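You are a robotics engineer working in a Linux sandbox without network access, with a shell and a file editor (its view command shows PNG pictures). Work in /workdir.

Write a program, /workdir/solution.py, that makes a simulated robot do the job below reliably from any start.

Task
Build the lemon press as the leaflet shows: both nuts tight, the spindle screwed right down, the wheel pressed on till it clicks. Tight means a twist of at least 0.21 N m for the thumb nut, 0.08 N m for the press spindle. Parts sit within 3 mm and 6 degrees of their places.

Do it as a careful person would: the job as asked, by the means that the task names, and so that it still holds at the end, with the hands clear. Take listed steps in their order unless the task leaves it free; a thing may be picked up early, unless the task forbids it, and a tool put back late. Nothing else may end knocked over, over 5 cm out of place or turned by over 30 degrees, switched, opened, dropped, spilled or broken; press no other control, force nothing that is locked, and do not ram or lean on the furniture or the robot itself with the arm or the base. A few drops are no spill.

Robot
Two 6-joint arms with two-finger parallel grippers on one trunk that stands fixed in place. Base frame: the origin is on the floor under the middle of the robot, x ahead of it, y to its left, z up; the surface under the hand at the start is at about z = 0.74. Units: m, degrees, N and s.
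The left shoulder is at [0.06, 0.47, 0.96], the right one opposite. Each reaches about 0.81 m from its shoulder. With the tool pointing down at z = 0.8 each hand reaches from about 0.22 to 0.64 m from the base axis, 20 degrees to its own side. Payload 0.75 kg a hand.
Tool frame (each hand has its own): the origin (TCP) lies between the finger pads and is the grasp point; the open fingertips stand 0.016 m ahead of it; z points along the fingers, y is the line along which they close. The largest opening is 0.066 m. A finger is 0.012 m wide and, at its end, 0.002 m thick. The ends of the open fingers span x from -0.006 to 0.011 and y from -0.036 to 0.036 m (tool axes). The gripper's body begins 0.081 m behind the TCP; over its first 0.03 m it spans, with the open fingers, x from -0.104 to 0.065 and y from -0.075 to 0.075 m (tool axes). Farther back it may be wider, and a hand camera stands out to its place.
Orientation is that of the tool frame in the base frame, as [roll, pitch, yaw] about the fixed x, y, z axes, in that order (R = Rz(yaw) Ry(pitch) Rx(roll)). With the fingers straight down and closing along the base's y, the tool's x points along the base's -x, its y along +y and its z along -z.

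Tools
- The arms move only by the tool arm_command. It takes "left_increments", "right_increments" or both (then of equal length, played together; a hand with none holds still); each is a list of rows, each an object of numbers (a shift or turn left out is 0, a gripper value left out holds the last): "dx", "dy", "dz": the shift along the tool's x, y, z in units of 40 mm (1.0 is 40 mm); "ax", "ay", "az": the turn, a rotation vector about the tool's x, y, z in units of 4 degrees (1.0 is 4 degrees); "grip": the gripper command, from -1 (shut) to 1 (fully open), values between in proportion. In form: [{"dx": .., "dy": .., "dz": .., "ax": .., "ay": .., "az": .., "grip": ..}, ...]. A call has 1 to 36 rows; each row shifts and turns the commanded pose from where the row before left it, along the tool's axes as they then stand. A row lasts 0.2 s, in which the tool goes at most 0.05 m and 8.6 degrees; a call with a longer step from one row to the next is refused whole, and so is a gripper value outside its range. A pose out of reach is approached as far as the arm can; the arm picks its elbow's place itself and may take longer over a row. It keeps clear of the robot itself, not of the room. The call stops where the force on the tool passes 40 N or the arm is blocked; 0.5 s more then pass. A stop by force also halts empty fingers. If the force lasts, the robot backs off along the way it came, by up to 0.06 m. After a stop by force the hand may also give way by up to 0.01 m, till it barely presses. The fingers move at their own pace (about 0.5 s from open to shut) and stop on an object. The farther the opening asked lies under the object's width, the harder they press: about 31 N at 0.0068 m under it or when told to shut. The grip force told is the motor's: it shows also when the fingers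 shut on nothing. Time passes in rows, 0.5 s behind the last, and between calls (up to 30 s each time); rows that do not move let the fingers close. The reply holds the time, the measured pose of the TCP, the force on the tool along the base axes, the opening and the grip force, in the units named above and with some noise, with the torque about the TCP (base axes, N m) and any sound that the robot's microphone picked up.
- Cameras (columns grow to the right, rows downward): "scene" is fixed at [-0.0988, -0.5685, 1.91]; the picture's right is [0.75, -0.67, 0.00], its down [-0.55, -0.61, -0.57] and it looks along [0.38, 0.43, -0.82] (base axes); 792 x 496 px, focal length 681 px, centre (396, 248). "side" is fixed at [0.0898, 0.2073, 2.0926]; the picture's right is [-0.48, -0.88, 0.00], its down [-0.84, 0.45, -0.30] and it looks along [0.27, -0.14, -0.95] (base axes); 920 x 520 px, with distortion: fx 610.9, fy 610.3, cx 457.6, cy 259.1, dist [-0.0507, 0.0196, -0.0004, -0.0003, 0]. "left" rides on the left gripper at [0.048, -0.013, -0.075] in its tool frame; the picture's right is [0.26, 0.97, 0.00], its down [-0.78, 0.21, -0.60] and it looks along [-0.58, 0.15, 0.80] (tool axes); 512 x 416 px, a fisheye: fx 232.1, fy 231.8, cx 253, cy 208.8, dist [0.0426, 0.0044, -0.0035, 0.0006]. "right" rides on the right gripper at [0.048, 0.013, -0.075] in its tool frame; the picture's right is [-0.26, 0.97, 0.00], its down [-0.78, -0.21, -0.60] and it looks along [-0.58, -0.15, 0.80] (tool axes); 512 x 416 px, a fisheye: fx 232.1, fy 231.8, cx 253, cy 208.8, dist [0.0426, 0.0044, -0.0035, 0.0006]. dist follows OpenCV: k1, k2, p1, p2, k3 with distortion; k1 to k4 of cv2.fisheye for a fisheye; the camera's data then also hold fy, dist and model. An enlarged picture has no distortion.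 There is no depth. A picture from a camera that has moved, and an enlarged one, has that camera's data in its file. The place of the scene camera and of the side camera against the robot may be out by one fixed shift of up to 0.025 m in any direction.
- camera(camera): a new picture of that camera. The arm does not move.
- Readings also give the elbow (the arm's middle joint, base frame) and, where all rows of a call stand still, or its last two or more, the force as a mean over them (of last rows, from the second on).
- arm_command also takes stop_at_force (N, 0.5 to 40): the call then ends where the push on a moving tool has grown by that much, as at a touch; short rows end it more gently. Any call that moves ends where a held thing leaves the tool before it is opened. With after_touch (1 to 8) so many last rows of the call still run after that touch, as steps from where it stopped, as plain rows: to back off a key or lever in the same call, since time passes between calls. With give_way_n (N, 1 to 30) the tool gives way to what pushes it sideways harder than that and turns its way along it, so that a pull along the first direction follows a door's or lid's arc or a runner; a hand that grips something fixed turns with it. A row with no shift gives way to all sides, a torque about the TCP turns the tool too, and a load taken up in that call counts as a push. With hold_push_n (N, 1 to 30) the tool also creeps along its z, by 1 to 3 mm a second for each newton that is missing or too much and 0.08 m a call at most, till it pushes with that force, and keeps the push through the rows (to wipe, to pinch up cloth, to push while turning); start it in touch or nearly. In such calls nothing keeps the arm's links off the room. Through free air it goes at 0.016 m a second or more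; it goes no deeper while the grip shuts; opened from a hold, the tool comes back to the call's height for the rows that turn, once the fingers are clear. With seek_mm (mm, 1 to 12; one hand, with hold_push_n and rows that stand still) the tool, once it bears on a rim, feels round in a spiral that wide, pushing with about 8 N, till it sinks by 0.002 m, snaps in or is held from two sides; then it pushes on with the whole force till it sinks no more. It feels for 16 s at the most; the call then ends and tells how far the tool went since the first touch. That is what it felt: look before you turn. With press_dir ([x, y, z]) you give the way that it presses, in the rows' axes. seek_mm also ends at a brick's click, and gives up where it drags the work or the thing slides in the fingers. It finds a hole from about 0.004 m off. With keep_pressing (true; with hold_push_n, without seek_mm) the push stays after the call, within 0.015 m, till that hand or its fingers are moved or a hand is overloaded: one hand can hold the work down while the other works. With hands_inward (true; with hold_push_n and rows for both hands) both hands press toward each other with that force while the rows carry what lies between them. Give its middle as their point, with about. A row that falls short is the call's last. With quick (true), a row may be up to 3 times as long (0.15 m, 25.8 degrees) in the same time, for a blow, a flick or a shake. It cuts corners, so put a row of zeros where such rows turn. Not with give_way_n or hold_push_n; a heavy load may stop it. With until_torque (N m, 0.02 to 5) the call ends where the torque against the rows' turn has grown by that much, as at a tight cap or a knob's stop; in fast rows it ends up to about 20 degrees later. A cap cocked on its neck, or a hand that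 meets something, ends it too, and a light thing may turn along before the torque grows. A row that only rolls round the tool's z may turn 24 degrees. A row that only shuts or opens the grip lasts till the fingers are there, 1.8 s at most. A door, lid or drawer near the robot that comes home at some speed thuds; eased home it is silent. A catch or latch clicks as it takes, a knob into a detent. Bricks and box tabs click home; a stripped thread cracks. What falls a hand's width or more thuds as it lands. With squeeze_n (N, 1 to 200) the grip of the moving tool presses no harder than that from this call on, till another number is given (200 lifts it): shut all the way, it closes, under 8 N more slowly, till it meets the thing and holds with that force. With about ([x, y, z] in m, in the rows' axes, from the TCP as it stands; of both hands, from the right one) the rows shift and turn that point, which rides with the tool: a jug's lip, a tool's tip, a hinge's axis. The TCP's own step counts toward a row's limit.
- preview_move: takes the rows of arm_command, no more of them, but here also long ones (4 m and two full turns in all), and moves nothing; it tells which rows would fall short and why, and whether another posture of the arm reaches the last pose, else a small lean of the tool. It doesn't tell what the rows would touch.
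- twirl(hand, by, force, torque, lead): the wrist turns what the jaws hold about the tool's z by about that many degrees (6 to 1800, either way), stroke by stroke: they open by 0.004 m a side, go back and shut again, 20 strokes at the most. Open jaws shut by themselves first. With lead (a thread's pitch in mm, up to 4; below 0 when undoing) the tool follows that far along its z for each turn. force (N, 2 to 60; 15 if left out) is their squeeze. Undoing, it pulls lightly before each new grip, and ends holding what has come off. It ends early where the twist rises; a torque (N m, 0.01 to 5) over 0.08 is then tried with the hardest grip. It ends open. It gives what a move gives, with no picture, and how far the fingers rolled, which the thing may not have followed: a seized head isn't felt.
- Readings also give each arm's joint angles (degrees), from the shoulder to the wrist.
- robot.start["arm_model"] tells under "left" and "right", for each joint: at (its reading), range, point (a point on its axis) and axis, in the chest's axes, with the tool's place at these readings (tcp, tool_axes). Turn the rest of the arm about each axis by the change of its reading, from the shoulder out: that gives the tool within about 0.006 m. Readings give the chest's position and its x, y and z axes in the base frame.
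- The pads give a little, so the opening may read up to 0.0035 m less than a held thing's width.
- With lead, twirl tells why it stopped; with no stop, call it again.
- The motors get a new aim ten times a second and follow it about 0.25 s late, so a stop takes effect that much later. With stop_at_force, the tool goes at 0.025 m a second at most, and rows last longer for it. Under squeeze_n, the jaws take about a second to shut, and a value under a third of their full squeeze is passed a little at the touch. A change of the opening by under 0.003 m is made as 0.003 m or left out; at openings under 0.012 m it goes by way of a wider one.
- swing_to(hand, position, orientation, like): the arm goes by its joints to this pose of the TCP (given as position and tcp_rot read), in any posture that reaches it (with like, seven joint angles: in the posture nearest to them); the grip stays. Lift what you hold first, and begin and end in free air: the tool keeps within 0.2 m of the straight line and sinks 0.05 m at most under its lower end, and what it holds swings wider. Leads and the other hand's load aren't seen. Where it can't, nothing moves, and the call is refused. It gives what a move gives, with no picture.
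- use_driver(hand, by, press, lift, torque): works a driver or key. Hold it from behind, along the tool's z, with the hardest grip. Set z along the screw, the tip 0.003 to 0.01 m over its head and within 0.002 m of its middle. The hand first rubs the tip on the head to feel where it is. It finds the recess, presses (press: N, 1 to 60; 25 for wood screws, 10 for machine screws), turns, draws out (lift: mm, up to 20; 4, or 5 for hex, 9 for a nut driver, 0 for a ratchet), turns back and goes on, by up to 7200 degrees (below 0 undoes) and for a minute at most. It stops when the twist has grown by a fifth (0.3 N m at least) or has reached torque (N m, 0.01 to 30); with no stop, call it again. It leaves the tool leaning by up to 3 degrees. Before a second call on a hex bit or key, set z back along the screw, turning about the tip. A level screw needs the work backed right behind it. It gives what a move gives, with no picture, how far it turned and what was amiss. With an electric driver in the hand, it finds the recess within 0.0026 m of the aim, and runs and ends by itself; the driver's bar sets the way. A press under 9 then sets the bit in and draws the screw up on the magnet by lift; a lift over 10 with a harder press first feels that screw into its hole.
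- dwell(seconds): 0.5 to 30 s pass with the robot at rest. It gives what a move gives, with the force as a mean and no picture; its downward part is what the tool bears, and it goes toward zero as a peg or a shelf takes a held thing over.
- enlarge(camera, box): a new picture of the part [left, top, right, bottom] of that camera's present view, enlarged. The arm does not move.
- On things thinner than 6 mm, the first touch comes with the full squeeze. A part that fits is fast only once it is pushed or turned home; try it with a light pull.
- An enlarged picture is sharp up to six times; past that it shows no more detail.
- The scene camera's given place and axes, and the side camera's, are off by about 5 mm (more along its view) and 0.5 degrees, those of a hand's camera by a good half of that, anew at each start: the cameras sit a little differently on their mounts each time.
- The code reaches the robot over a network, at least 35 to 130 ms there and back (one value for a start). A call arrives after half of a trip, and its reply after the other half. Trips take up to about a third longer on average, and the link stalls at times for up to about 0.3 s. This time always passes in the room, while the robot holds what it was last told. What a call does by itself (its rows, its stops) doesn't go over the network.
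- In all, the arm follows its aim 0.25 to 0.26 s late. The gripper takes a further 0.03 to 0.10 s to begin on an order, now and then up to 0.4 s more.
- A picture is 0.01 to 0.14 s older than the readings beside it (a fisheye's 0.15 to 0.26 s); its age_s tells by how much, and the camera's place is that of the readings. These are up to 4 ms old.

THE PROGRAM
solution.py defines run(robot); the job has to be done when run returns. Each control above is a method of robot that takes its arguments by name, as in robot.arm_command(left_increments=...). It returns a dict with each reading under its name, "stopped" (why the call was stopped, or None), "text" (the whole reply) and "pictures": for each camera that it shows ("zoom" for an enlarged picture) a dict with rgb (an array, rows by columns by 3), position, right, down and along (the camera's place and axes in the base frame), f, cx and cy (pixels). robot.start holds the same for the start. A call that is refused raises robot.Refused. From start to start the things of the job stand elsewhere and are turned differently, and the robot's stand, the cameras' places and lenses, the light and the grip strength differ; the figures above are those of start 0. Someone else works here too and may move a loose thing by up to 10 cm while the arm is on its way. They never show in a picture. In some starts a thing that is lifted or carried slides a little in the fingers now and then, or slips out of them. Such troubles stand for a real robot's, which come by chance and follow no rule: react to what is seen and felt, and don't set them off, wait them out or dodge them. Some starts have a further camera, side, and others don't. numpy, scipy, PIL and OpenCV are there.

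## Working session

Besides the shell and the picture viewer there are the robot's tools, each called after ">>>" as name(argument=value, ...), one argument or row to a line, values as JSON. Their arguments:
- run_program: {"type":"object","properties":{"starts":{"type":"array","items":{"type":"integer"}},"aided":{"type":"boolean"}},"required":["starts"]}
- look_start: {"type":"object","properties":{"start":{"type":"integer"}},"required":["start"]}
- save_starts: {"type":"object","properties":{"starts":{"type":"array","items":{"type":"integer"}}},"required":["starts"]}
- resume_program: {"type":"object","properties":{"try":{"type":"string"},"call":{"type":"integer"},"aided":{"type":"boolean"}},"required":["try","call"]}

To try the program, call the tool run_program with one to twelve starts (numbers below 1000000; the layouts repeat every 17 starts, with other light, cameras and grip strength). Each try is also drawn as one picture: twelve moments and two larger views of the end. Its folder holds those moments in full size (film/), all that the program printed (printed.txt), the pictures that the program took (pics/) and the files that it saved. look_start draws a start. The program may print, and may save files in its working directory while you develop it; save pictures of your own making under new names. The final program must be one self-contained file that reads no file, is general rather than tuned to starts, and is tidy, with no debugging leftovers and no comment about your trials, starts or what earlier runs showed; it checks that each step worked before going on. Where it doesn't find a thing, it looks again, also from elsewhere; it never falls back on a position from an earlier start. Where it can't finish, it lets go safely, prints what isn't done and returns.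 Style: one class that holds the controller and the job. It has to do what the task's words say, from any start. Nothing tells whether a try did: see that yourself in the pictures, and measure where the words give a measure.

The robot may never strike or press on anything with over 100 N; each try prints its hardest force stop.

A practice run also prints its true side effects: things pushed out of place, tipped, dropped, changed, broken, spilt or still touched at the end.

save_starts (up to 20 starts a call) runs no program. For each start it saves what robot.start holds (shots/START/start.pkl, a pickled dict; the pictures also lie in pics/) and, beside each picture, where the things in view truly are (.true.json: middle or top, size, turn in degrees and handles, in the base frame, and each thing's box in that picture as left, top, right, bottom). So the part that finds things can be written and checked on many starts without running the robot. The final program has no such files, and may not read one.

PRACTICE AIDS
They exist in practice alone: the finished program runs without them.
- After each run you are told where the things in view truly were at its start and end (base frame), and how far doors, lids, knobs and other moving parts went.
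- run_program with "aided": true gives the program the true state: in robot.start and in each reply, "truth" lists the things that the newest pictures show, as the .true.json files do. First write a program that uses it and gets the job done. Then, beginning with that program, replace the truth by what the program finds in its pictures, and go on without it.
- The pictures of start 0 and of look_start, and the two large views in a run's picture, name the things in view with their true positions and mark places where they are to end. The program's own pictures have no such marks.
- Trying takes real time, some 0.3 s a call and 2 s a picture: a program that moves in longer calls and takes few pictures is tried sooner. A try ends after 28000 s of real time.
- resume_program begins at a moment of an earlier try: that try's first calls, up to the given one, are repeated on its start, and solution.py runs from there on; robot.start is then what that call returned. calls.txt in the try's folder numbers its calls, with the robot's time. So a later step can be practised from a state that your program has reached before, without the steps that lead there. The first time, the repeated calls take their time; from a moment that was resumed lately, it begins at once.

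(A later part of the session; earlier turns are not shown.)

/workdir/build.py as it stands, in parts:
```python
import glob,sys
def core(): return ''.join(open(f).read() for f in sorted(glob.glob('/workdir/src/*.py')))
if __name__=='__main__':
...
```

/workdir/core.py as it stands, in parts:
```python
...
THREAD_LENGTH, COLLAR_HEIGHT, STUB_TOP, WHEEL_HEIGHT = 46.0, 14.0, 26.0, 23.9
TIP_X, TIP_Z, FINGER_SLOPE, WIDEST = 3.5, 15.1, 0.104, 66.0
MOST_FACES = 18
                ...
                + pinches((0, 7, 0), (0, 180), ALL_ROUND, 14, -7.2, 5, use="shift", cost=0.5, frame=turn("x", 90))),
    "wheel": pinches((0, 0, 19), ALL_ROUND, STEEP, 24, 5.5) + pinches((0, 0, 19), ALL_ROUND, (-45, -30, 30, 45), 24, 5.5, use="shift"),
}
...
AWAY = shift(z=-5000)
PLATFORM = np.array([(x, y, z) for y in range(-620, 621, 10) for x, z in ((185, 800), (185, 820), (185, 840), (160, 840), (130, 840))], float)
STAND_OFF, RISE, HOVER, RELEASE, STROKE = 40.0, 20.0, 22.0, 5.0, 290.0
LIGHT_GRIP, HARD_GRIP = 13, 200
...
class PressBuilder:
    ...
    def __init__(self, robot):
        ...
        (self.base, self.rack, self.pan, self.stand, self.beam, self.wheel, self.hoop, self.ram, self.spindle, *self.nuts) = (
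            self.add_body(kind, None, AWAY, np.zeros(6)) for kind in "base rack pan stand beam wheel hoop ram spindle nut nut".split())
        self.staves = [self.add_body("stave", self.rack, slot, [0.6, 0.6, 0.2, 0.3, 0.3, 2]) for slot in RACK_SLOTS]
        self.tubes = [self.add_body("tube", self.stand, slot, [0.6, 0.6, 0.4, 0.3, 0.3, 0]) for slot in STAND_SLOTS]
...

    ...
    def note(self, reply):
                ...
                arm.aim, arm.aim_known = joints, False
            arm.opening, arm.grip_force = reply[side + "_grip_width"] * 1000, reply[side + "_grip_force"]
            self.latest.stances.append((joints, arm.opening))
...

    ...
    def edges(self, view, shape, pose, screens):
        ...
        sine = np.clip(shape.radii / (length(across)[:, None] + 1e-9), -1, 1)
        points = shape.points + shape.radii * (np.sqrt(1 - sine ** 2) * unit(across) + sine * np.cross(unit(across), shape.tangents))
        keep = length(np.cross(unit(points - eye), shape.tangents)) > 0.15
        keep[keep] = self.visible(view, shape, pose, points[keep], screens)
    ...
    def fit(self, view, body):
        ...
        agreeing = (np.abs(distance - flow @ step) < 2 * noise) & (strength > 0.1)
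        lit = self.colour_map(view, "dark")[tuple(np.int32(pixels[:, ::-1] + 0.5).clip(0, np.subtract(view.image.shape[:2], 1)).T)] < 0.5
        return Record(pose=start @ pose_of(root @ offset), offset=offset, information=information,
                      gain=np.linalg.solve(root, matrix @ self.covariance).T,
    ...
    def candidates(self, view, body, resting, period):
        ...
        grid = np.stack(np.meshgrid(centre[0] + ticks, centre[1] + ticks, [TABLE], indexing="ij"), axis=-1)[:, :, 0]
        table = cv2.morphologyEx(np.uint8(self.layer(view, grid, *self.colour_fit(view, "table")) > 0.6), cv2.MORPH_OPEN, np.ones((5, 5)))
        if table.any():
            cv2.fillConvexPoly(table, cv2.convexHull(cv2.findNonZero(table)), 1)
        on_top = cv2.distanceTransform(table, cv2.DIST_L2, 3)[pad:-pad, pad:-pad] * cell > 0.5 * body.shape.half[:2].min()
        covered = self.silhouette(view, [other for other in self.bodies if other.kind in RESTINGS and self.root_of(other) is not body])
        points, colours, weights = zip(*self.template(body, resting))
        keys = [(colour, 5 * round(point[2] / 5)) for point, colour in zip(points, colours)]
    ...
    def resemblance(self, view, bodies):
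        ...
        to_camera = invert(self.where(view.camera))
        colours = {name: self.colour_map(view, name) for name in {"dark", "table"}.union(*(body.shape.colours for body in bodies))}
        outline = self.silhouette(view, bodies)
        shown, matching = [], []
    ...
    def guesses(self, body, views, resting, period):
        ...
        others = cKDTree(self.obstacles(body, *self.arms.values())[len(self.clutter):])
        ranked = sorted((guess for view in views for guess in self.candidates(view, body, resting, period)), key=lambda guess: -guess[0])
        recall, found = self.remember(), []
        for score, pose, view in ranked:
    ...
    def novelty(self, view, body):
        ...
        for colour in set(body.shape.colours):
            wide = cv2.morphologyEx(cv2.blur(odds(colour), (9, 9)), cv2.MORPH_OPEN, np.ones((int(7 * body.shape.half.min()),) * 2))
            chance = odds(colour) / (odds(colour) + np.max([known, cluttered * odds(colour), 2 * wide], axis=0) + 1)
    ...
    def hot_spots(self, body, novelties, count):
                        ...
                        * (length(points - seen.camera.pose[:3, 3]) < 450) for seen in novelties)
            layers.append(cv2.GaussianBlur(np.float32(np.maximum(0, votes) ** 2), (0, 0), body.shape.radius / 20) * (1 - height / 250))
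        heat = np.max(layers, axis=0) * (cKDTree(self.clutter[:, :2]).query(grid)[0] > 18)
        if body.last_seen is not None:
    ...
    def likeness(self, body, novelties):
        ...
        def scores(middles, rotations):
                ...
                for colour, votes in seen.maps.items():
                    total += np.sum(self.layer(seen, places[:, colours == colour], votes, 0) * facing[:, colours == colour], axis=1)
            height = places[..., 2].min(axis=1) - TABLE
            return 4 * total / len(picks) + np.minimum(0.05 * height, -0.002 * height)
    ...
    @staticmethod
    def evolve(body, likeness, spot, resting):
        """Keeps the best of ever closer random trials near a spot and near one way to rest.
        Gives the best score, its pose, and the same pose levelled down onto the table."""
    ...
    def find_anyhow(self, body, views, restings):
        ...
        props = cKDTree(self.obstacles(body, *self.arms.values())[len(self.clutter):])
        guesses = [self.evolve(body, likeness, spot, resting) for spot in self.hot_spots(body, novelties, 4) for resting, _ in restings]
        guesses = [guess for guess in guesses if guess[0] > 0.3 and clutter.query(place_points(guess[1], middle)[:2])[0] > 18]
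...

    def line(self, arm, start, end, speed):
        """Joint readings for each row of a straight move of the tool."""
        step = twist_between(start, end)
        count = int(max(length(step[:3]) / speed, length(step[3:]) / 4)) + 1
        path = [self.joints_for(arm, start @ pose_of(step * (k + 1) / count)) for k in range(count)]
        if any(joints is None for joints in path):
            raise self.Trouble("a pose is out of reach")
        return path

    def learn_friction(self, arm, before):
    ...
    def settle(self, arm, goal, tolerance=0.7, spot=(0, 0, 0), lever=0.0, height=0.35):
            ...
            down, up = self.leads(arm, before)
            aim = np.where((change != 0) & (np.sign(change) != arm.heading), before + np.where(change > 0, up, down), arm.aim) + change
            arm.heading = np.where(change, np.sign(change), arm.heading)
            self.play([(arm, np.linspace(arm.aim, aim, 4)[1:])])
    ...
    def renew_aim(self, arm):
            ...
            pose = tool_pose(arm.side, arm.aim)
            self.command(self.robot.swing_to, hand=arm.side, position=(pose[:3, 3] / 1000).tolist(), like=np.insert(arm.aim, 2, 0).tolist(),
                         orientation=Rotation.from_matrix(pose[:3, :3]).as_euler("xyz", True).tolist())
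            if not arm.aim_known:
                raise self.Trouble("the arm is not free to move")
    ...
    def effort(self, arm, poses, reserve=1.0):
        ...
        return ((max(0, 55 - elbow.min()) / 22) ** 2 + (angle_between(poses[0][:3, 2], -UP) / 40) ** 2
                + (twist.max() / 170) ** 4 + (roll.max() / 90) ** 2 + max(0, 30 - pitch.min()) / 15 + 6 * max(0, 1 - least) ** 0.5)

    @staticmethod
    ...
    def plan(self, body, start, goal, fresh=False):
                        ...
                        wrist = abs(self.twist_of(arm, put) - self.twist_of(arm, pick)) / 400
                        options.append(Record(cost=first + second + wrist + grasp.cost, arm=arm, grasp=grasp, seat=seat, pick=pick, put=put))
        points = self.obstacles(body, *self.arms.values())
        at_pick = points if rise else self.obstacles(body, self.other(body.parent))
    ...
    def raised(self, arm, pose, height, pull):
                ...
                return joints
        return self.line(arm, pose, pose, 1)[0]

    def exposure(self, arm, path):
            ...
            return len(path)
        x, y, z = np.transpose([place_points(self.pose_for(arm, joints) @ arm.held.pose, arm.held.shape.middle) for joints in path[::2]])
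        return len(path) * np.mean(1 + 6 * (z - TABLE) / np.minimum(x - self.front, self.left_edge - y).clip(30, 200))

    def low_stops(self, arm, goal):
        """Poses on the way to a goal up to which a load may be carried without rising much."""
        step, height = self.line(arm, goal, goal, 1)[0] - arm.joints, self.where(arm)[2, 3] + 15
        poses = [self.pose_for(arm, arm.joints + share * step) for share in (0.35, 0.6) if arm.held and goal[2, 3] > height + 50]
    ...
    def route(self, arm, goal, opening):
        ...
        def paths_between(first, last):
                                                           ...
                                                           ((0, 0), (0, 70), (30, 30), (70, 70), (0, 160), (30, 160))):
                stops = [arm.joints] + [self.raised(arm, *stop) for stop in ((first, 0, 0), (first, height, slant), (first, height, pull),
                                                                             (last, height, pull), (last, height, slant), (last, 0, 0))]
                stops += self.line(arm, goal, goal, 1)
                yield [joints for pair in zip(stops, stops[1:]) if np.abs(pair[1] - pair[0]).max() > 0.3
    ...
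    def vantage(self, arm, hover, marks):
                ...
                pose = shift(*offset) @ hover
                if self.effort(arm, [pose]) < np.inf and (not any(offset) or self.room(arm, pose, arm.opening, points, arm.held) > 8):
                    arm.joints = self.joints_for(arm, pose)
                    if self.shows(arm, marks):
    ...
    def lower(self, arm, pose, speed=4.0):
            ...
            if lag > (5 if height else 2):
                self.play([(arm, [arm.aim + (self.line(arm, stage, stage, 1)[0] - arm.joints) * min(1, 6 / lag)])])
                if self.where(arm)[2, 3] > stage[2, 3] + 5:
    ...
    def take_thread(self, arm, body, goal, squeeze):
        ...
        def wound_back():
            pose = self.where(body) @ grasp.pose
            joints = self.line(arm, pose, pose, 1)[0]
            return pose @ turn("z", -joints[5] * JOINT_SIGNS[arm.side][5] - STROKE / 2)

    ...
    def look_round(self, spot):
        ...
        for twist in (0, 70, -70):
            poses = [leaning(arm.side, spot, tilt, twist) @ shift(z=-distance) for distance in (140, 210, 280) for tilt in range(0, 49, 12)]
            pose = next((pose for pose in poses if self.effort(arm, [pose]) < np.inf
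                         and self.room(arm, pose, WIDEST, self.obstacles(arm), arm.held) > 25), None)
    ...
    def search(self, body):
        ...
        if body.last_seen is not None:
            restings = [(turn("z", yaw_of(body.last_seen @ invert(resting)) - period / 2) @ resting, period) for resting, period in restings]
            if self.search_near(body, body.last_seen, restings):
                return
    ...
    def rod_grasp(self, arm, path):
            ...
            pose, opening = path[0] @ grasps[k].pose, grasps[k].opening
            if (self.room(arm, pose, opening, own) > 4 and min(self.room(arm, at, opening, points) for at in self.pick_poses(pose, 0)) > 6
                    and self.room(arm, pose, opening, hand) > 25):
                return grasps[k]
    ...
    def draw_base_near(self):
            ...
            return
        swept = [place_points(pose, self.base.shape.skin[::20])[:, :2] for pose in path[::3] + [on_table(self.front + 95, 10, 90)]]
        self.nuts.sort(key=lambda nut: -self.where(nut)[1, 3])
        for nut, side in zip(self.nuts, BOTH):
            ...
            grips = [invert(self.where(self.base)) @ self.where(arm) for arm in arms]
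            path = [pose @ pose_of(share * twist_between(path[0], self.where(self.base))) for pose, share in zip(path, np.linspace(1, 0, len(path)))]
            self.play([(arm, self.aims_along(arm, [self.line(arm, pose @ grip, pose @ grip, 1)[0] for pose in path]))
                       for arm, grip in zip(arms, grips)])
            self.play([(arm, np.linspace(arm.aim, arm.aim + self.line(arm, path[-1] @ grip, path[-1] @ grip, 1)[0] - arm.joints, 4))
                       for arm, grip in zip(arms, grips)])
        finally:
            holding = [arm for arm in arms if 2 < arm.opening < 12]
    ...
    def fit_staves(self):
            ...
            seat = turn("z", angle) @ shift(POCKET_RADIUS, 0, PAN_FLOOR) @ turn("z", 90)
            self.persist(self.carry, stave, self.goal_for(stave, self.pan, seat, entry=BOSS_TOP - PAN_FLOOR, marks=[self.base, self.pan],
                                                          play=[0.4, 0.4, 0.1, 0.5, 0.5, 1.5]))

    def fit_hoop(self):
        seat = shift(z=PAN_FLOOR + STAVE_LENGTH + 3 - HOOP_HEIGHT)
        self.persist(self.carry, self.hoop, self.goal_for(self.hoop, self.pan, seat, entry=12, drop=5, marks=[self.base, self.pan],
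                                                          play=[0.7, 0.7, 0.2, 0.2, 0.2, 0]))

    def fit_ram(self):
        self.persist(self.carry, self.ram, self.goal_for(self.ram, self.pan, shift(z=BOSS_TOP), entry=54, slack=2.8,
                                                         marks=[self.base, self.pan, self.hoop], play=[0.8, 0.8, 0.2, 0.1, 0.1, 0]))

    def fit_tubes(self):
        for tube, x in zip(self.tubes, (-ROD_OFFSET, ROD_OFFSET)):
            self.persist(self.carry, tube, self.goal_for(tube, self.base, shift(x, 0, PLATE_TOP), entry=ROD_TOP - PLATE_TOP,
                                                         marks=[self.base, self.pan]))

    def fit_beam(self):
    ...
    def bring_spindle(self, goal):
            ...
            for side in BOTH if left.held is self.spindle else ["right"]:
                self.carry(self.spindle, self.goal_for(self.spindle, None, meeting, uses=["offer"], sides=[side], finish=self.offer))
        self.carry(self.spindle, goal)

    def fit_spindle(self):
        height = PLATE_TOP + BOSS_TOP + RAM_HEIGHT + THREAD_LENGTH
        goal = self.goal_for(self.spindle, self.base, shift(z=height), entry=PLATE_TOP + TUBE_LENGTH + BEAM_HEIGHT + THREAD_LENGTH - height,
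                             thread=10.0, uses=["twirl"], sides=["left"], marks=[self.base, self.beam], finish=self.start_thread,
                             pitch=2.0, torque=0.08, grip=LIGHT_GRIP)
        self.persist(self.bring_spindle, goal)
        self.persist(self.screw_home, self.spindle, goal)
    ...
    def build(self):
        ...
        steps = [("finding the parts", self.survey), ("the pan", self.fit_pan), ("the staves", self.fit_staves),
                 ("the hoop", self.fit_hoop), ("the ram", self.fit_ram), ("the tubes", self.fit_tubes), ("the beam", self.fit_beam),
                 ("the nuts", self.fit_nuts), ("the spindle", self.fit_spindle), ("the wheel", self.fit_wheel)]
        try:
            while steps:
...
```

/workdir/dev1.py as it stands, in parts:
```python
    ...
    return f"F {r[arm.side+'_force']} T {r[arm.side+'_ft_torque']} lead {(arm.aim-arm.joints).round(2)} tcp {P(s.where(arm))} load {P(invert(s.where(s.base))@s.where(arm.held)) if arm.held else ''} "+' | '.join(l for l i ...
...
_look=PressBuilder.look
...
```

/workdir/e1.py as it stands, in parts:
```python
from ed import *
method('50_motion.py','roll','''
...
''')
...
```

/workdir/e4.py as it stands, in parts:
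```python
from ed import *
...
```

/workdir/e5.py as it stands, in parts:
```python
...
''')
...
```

```bash
cd /workdir && rm -rf src_pre_tidy && cp -r src src_pre_tidy && python3 build.py && cp core.py /tmp/core_before.py && cat > /tmp/tidy.py <<'EOF'
import sys; sys.path.insert(0,'/workdir')
from ed import *
sub('25_grasps.py','''    "wheel": pinches((0, 0, 19), ALL_ROUND, STEEP, 24, 5.5) + pinches((0, 0, 19), ALL_ROUND, (-45, -30, 30, 45), 24, 5.5, use="shift"),''',
'''    "wheel": (pinches((0, 0, 19), ALL_ROUND, STEEP, 24, 5.5)
              + pinches((0, 0, 19), ALL_ROUND, (-45, -30, 30, 45), 24, 5.5, use="shift")),''')
sub('30_belief.py','''range(-620, 621, 10) for x, z in ((185, 800)''','''range(-620, 621, 10)
                     for x, z in ((185, 800)''')
sub('30_belief.py','''            self.add_body(kind, None, AWAY, np.zeros(6)) for kind in "base''','''            self.add_body(kind, None, AWAY, np.zeros(6))
            for kind in "base''')
sub('40_vision.py','''* unit(across) + sine * np.cross(''','''* unit(across)
                                               + sine * np.cross(''')
sub('45_find.py','''> 0.6), cv2.MORPH_OPEN, np.ones((5, 5)))''','''> 0.6),
                                 cv2.MORPH_OPEN, np.ones((5, 5)))''')
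sub('45_find.py','''[other for other in self.bodies if other.kind in RESTINGS and self.root_of(other) is not body])''','''[other for other in self.bodies
                                         if other.kind in RESTINGS and self.root_of(other) is not body])''')
sub('45_find.py','''self.colour_map(view, name) for name in {"dark"''','''self.colour_map(view, name)
                   for name in {"dark"''')
sub('45_find.py','''resting, period)), key=lambda guess: -guess[0])''','''resting, period)),
                        key=lambda guess: -guess[0])''')
sub('47_tumbled.py','''cv2.MORPH_OPEN, np.ones((int(7''','''cv2.MORPH_OPEN,
                                    np.ones((int(7''')
sub('47_tumbled.py','''body.shape.radius / 20) * (1 - height / 250))''','''body.shape.radius / 20)
                          * (1 - height / 250))''')
sub('47_tumbled.py','''votes, 0) * facing[:, colours == colour], axis=1)''','''votes, 0)
                                    * facing[:, colours == colour], axis=1)''')
sub('47_tumbled.py','''spot, resting) for spot in self.hot_spots''','''spot, resting)
                   for spot in self.hot_spots''')
sub('50_motion.py','''(np.sign(change) != arm.heading), before + np.where''','''(np.sign(change) != arm.heading),
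                           before + np.where''')
sub('50_motion.py','''.tolist(), like=np.insert(arm.aim, 2, 0).tolist(),
''','''.tolist(),
                         like=np.insert(arm.aim, 2, 0).tolist(),
''')
sub('55_plan.py','''max(0, 30 - pitch.min()) / 15 + 6 *''','''max(0, 30 - pitch.min()) / 15
                + 6 *''')
sub('55_plan.py','''+ grasp.cost, arm=arm, grasp=grasp,''','''+ grasp.cost,
                                              arm=arm, grasp=grasp,''')
sub('55_plan.py','''arm.held.shape.middle) for joints in path[::2]])''','''arm.held.shape.middle)
                                for joints in path[::2]])''')
sub('55_plan.py','''for stop in ((first, 0, 0), (first, height, slant), (first, height, pull),
                                                                             (last, height, pull), (last, height, slant), (last, 0, 0))]''',
'''for stop in (
                    (first, 0, 0), (first, height, slant), (first, height, pull),
                    (last, height, pull), (last, height, slant), (last, 0, 0))]''')
sub('60_handling.py','''< np.inf and (not any(offset) or self.room(''','''< np.inf and (
                        not any(offset) or self.room(''')
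sub('70_job.py','''shift(z=-distance) for distance in (140''','''shift(z=-distance)
                     for distance in (140''')
sub('70_job.py','''@ resting, period) for resting, period in restings]''','''@ resting, period)
                        for resting, period in restings]''')
sub('70_job.py','''opening, own) > 4 and min(self.room''','''opening, own) > 4
                    and min(self.room''')
sub('70_job.py','''[::20])[:, :2] for pose in path[::3]''','''[::20])[:, :2]
                 for pose in path[::3]''')
sub('70_job.py','''self.where(self.base))) for pose, share in zip''','''self.where(self.base)))
                    for pose, share in zip''')
EOF
python3 /tmp/tidy.py && python3 build.py && python3 - <<'EOF'
import ast
print(ast.dump(ast.parse(open('/tmp/core_before.py').read()))==ast.dump(ast.parse(open('/workdir/core.py').read())))
EOF
cat > /tmp/tidy2.py <<'EOF'
import sys; sys.path.insert(0,'/workdir')
from ed import *
sub('20_shapes.py','TIP_X, TIP_Z, FINGER_SLOPE, WIDEST = 3.5, 15.1, 0.104, 66.0','TIP_Z, FINGER_SLOPE, WIDEST = 15.1, 0.104, 66.0')
sub('30_belief.py','''arm.opening, arm.grip_force = reply[side + "_grip_width"] * 1000, reply[side + "_grip_force"]''','''arm.opening = reply[side + "_grip_width"] * 1000''')
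sub('/workdir/dev1.py',"f'open {a[0].opening:.1f} f {a[0].grip_force}'","f'open {a[0].opening:.1f}'")
sub('40_vision.py','''        lit = self.colour_map(view, "dark")[tuple(np.int32(pixels[:, ::-1] + 0.5).clip(0, np.subtract(view.image.shape[:2], 1)).T)] < 0.5
''','''        row, column = np.int32(pixels[:, ::-1] + 0.5).clip(0, np.subtract(view.image.shape[:2], 1)).T
        lit = self.colour_map(view, "dark")[row, column] < 0.5
''')
sub('70_job.py','''            self.play([(arm, np.linspace(arm.aim, arm.aim + self.line(arm, path[-1] @ grip, path[-1] @ grip, 1)[0] - arm.joints, 4))
                       for arm, grip in zip(arms, grips)])
''','''            lags = [self.reach(arm, path[-1] @ grip) - arm.joints for arm, grip in zip(arms, grips)]
            self.play([(arm, np.linspace(arm.aim, arm.aim + lag, 4)) for arm, lag in zip(arms, lags)])
''')
sub('70_job.py','''[self.line(arm, pose @ grip, pose @ grip, 1)[0] for pose in path]))
                       for arm, grip in zip(arms, grips)])''','''[self.reach(arm, pose @ grip) for pose in path]))
                       for arm, grip in zip(arms, grips)])''')
sub('50_motion.py','''    def line(self, arm, start, end, speed):
        """Joint readings for each row of a straight move of the tool."""
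        step = twist_between(start, end)
        count = int(max(length(step[:3]) / speed, length(step[3:]) / 4)) + 1
        path = [self.joints_for(arm, start @ pose_of(step * (k + 1) / count)) for k in range(count)]
        if any(joints is None for joints in path):
            raise self.Trouble("a pose is out of reach")
        return path
''','''    def reach(self, arm, pose):
        """Joint readings for a pose that the tool has to take."""
        joints = self.joints_for(arm, pose)
        if joints is None:
            raise self.Trouble("a pose is out of reach")
        return joints

    def line(self, arm, start, end, speed):
        """Joint readings for each row of a straight move of the tool."""
        step = twist_between(start, end)
        count = int(max(length(step[:3]) / speed, length(step[3:]) / 4)) + 1
        return [self.reach(arm, start @ pose_of(step * (k + 1) / count)) for k in range(count)]
''')
sub('55_plan.py','return self.line(arm, pose, pose, 1)[0]','return self.reach(arm, pose)')
sub('55_plan.py','self.line(arm, goal, goal, 1)[0] - arm.joints','self.reach(arm, goal) - arm.joints')
sub('55_plan.py','stops += self.line(arm, goal, goal, 1)','stops.append(self.reach(arm, goal))')
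sub('60_handling.py','self.line(arm, stage, stage, 1)[0]','self.reach(arm, stage)')
sub('65_screw.py','''            joints = self.line(arm, pose, pose, 1)[0]
            return pose @ turn("z", -joints[5] *''','''            return pose @ turn("z", -self.reach(arm, pose)[5] *''')
sub('70_job.py','''            self.persist(self.carry, stave, self.goal_for(stave, self.pan, seat, entry=BOSS_TOP - PAN_FLOOR, marks=[self.base, self.pan],
                                                          play=[0.4, 0.4, 0.1, 0.5, 0.5, 1.5]))
''','''            goal = self.goal_for(stave, self.pan, seat, entry=BOSS_TOP - PAN_FLOOR, marks=[self.base, self.pan],
                                 play=[0.4, 0.4, 0.1, 0.5, 0.5, 1.5])
            self.persist(self.carry, stave, goal)
''')
sub('70_job.py','''        self.persist(self.carry, self.hoop, self.goal_for(self.hoop, self.pan, seat, entry=12, drop=5, marks=[self.base, self.pan],
                                                          play=[0.7, 0.7, 0.2, 0.2, 0.2, 0]))
''','''        goal = self.goal_for(self.hoop, self.pan, seat, entry=12, drop=5, marks=[self.base, self.pan],
                             play=[0.7, 0.7, 0.2, 0.2, 0.2, 0])
        self.persist(self.carry, self.hoop, goal)
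''')
sub('70_job.py','''        self.persist(self.carry, self.ram, self.goal_for(self.ram, self.pan, shift(z=BOSS_TOP), entry=54, slack=2.8,
                                                         marks=[self.base, self.pan, self.hoop], play=[0.8, 0.8, 0.2, 0.1, 0.1, 0]))
''','''        goal = self.goal_for(self.ram, self.pan, shift(z=BOSS_TOP), entry=54, slack=2.8,
                             marks=[self.base, self.pan, self.hoop], play=[0.8, 0.8, 0.2, 0.1, 0.1, 0])
        self.persist(self.carry, self.ram, goal)
''')
sub('70_job.py','''            self.persist(self.carry, tube, self.goal_for(tube, self.base, shift(x, 0, PLATE_TOP), entry=ROD_TOP - PLATE_TOP,
                                                         marks=[self.base, self.pan]))
''','''            goal = self.goal_for(tube, self.base, shift(x, 0, PLATE_TOP), entry=ROD_TOP - PLATE_TOP,
                                 marks=[self.base, self.pan])
            self.persist(self.carry, tube, goal)
''')
sub('70_job.py','''                self.carry(self.spindle, self.goal_for(self.spindle, None, meeting, uses=["offer"], sides=[side], finish=self.offer))
''','''                offered = self.goal_for(self.spindle, None, meeting, uses=["offer"], sides=[side], finish=self.offer)
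                self.carry(self.spindle, offered)
''')
sub('70_job.py','''        goal = self.goal_for(self.spindle, self.base, shift(z=height), entry=PLATE_TOP + TUBE_LENGTH + BEAM_HEIGHT + THREAD_LENGTH - height,
                             thread=10.0, uses=["twirl"], sides=["left"], marks=[self.base, self.beam], finish=self.start_thread,
                             pitch=2.0, torque=0.08, grip=LIGHT_GRIP)
''','''        entry = PLATE_TOP + TUBE_LENGTH + BEAM_HEIGHT + THREAD_LENGTH - height
        goal = self.goal_for(self.spindle, self.base, shift(z=height), entry=entry, thread=10.0,
                             uses=["twirl"], sides=["left"], marks=[self.base, self.beam], finish=self.start_thread,
                             pitch=2.0, torque=0.08, grip=LIGHT_GRIP)
''')
sub('70_job.py','''("the tubes", self.fit_tubes), ("the beam", self.fit_beam),
                 ("the nuts", self.fit_nuts), ("the spindle", self.fit_spindle), ("the wheel", self.fit_wheel)]''','''("the tubes", self.fit_tubes),
                 ("the beam", self.fit_beam), ("the nuts", self.fit_nuts), ("the spindle", self.fit_spindle),
                 ("the wheel", self.fit_wheel)]''')
sub('60_handling.py','''        if marks and not any([self.sight(view, marks[0])] + [self.confirm(view, mark) for mark in marks[1:]]) \\
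                and self.shows(arm, marks):
''','''        seen = [self.sight(view, mark) for mark in marks[:1]] + [self.confirm(view, mark) for mark in marks[1:]]
        if not any(seen) and self.shows(arm, marks):
''')
import glob
files=sorted(glob.glob('/workdir/src/*.py'))
for f in files:
    s=open(f).read().strip('\n')+'\n'
    if not f.endswith('10_geometry.py'): s=('\n' if s.startswith('    #') or f.endswith('30_belief.py') else '\n\n')+s
    open(f,'w').write(s)
EOF
python3 /tmp/tidy2.py && python3 build.py final.py && awk 'length($0)>130{print FILENAME":"FNR": "$0}' solution.py; grep -n "self.line(" solution.py; grep -n -B3 -A1 "# -----" solution.py | cut -c1-60 | head -120; grep -n "grip_force\|TIP_X" *.py | grep -v "^core\|^solution" | head
```

```text
True
1347:        return self.follow(arm, self.line(arm, self.where(arm), goal, speed), **options)
1830:                path = [joints for pair in zip(poses, poses[1:]) for joints in self.line(arm, *pair, 3)]
19-UP = np.array([0.0, 0.0, 1.0])
20-
21-
22:# -------------------------------------------------------
23-
--
95-    return matrix
96-
97-
98:# -------------------------------------------------------
99-
--
148-    return shift(*point) @ turn("z", np.arctan2(outward[
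149-
150-
151:# ------------------------------------------------------
152-# A shape has edges (points with tangents), convex solid
--
456-           "red": [((1.0, -0.17, -0.85), (0.28, 0.18, 0.
457-
458-
459:# ------------------------------------------------------
460-
--
511-         "stave": HALF_TURNS + [pose @ shift(z=STAVE_LEN
512-         "tube": SPINS + [pose @ shift(z=TUBE_LENGTH) @ 
513-
514:# ------------------------------------------------------
515-
--
560-        self.lost = None
561-        self.note(robot.start)
562-
563:    # --------------------------------------------------
564-
--
677-        self.covariance[:, play] *= kept
678-        self.covariance[play, play] += (1 - kept ** 2) *
679-
680:    # --------------------------------------------------
681-
--
868-        self.covariance -= fit.gain @ (np.eye(6) - np.li
869-        return fit.share
870-
871:    # --------------------------------------------------
872-
--
1078-            scores += self.layer(view, grid, *self.colo
1079-        self.put(self.pan, None, quarters[scores.argmax
1080-
1081:    # -------------------------------------------------
1082-
--
1204-        self.revisit(self.latest)
1205-        return score + best_total > 0
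1206-
1207:    # -------------------------------------------------
1208-
--
1357-            if not arm.aim_known:
1358-                raise self.Trouble("the arm is not free
1359-
1360:    # -------------------------------------------------
1361-
--
1582-                self.travel(arm, leaning(arm.side, SHOU
1583-                arm.parked = True
1584-
1585:    # -------------------------------------------------
1586-
--
1922-            self.search(self.lost)
1923-        self.lost = None
1924-
1925:    # -------------------------------------------------
1926-
--
2018-        self.put(body, goal.parent, goal.seat, [0.2, 0.
2019-        self.let_go(arm, arm.opening)
2020-
2021:    # -------------------------------------------------
2022-
--
2120-        if self.clutter[own, 2].max(initial=0) < skin[:
2121-            self.clutter = self.clutter[~own]
2122-
2123:    # -------------------------------------------------
2124-
--
2220-        if not self.is_as_handy(path[-1], 30):
2221-            raise self.Trouble("the base has not come a
2222-
2223:    # -------------------------------------------------
2224-
exp8.py:7:        log(tag,f"t{r['time_s']:.0f} tw {sg*arm.joints[5]:.1f} lead {sg*(arm.aim-arm.joints)[5]:.2f} Tz {r[arm.side+'_ft_torque'][2]} F {r[arm.side+'_force']} w {arm.opening:.1f} g {arm.grip_force} tcp",T[:3,3].round(1),r['stopped'] or '',[l for l in r['text'].split('\n') if 'sound' in l or 'hear' in l])
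```

```bash
cd /workdir && sed -i '1s/^$/\n/' src/30_belief.py && head -4 src/30_belief.py && cat m2.sh && export OMP_NUM_THREADS=1 && python3 build.py && time bash m2.sh lay/{0,4,14,16}.pkl
```

```text
# ---------------------------------------------------------------------------------------------- the controller

export OMP_NUM_THREADS=1 OPENBLAS_NUM_THREADS=1; python3 build.py; A=("$@"); h=$(( (${#A[@]}+1)/2 ))
(python3 mock.py "${A[@]:0:$h}" > v/o1.txt 2>&1 & sleep 1; python3 mock.py "${A[@]:$h}" > v/o2.txt 2>&1; wait); cat v/o1.txt v/o2.txt
0.pkl t556 looks162 cpu61 nutL0>0t nutR0>0t panR15>15 BASE(368,32,-90;front 278) sssssssssshoopL0>0 ramL0>0 tubeR35>35 tubeR15>15 beamR15>15 nutL0>0 nutR0>0 spindleR1 spindleL45>0 wheelR15>15
4.pkl t610 looks174 cpu52 nutL0>0t nutR0>0t panR0>0t panR15>15 BASE(376,36,-90;front 286) sssssssssshoopL0>0 ramL0>0 tubeR35>35 tubeR30>30 beamR15>15 nutL0>0 nutR0>0 spindleR1 spindleL45>0 wheelR15>15
14.pkl t580 looks168 cpu62 nutL0>0t nutR0>0t panR15>15 BASE(332,36,-90;front 238) sssssssssshoopL0>0 ramL15>15 tubeR30>30 tubeR15>15 beamR15>15 nutL0>0 nutR0>0 spindleR39>33t spindleR1 spindleL45>0 wheelR15>15
16.pkl t623 looks174 cpu69 nutL0>0t nutR0>0t panR0>0 BASE(332,12,-90;front 238) sssssssssshoopL0>0 ramL0>0 tubeR30>30 tubeR15>15 beamR0>0 nutL0>0 nutR0>0 spindleR37>21t spindleR1 spindleL45>0 wheelR15>15
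real	2m14.185s
user	4m3.735s
sys	0m0.593s
```

```bash
cd /workdir && python3 build.py final.py && python3 -c "import ast;ast.parse(open('solution.py').read())" && tail -5 solution.py && wc solution.py && rm -rf src_031 && cp -r src src_031 && cp solution.py final_031.py && df -h /workdir | tail -1 && free -m
```

```text
        self.stand_down()


def run(robot):
    PressBuilder(robot).build()
  2352  15075 132378 solution.py
/dev/vda        252G   22G   61G  26% /
               total        used        free      shared  buff/cache   available
Mem:            3984         385        3346          13         530        3599
Swap:              0           0           0
```

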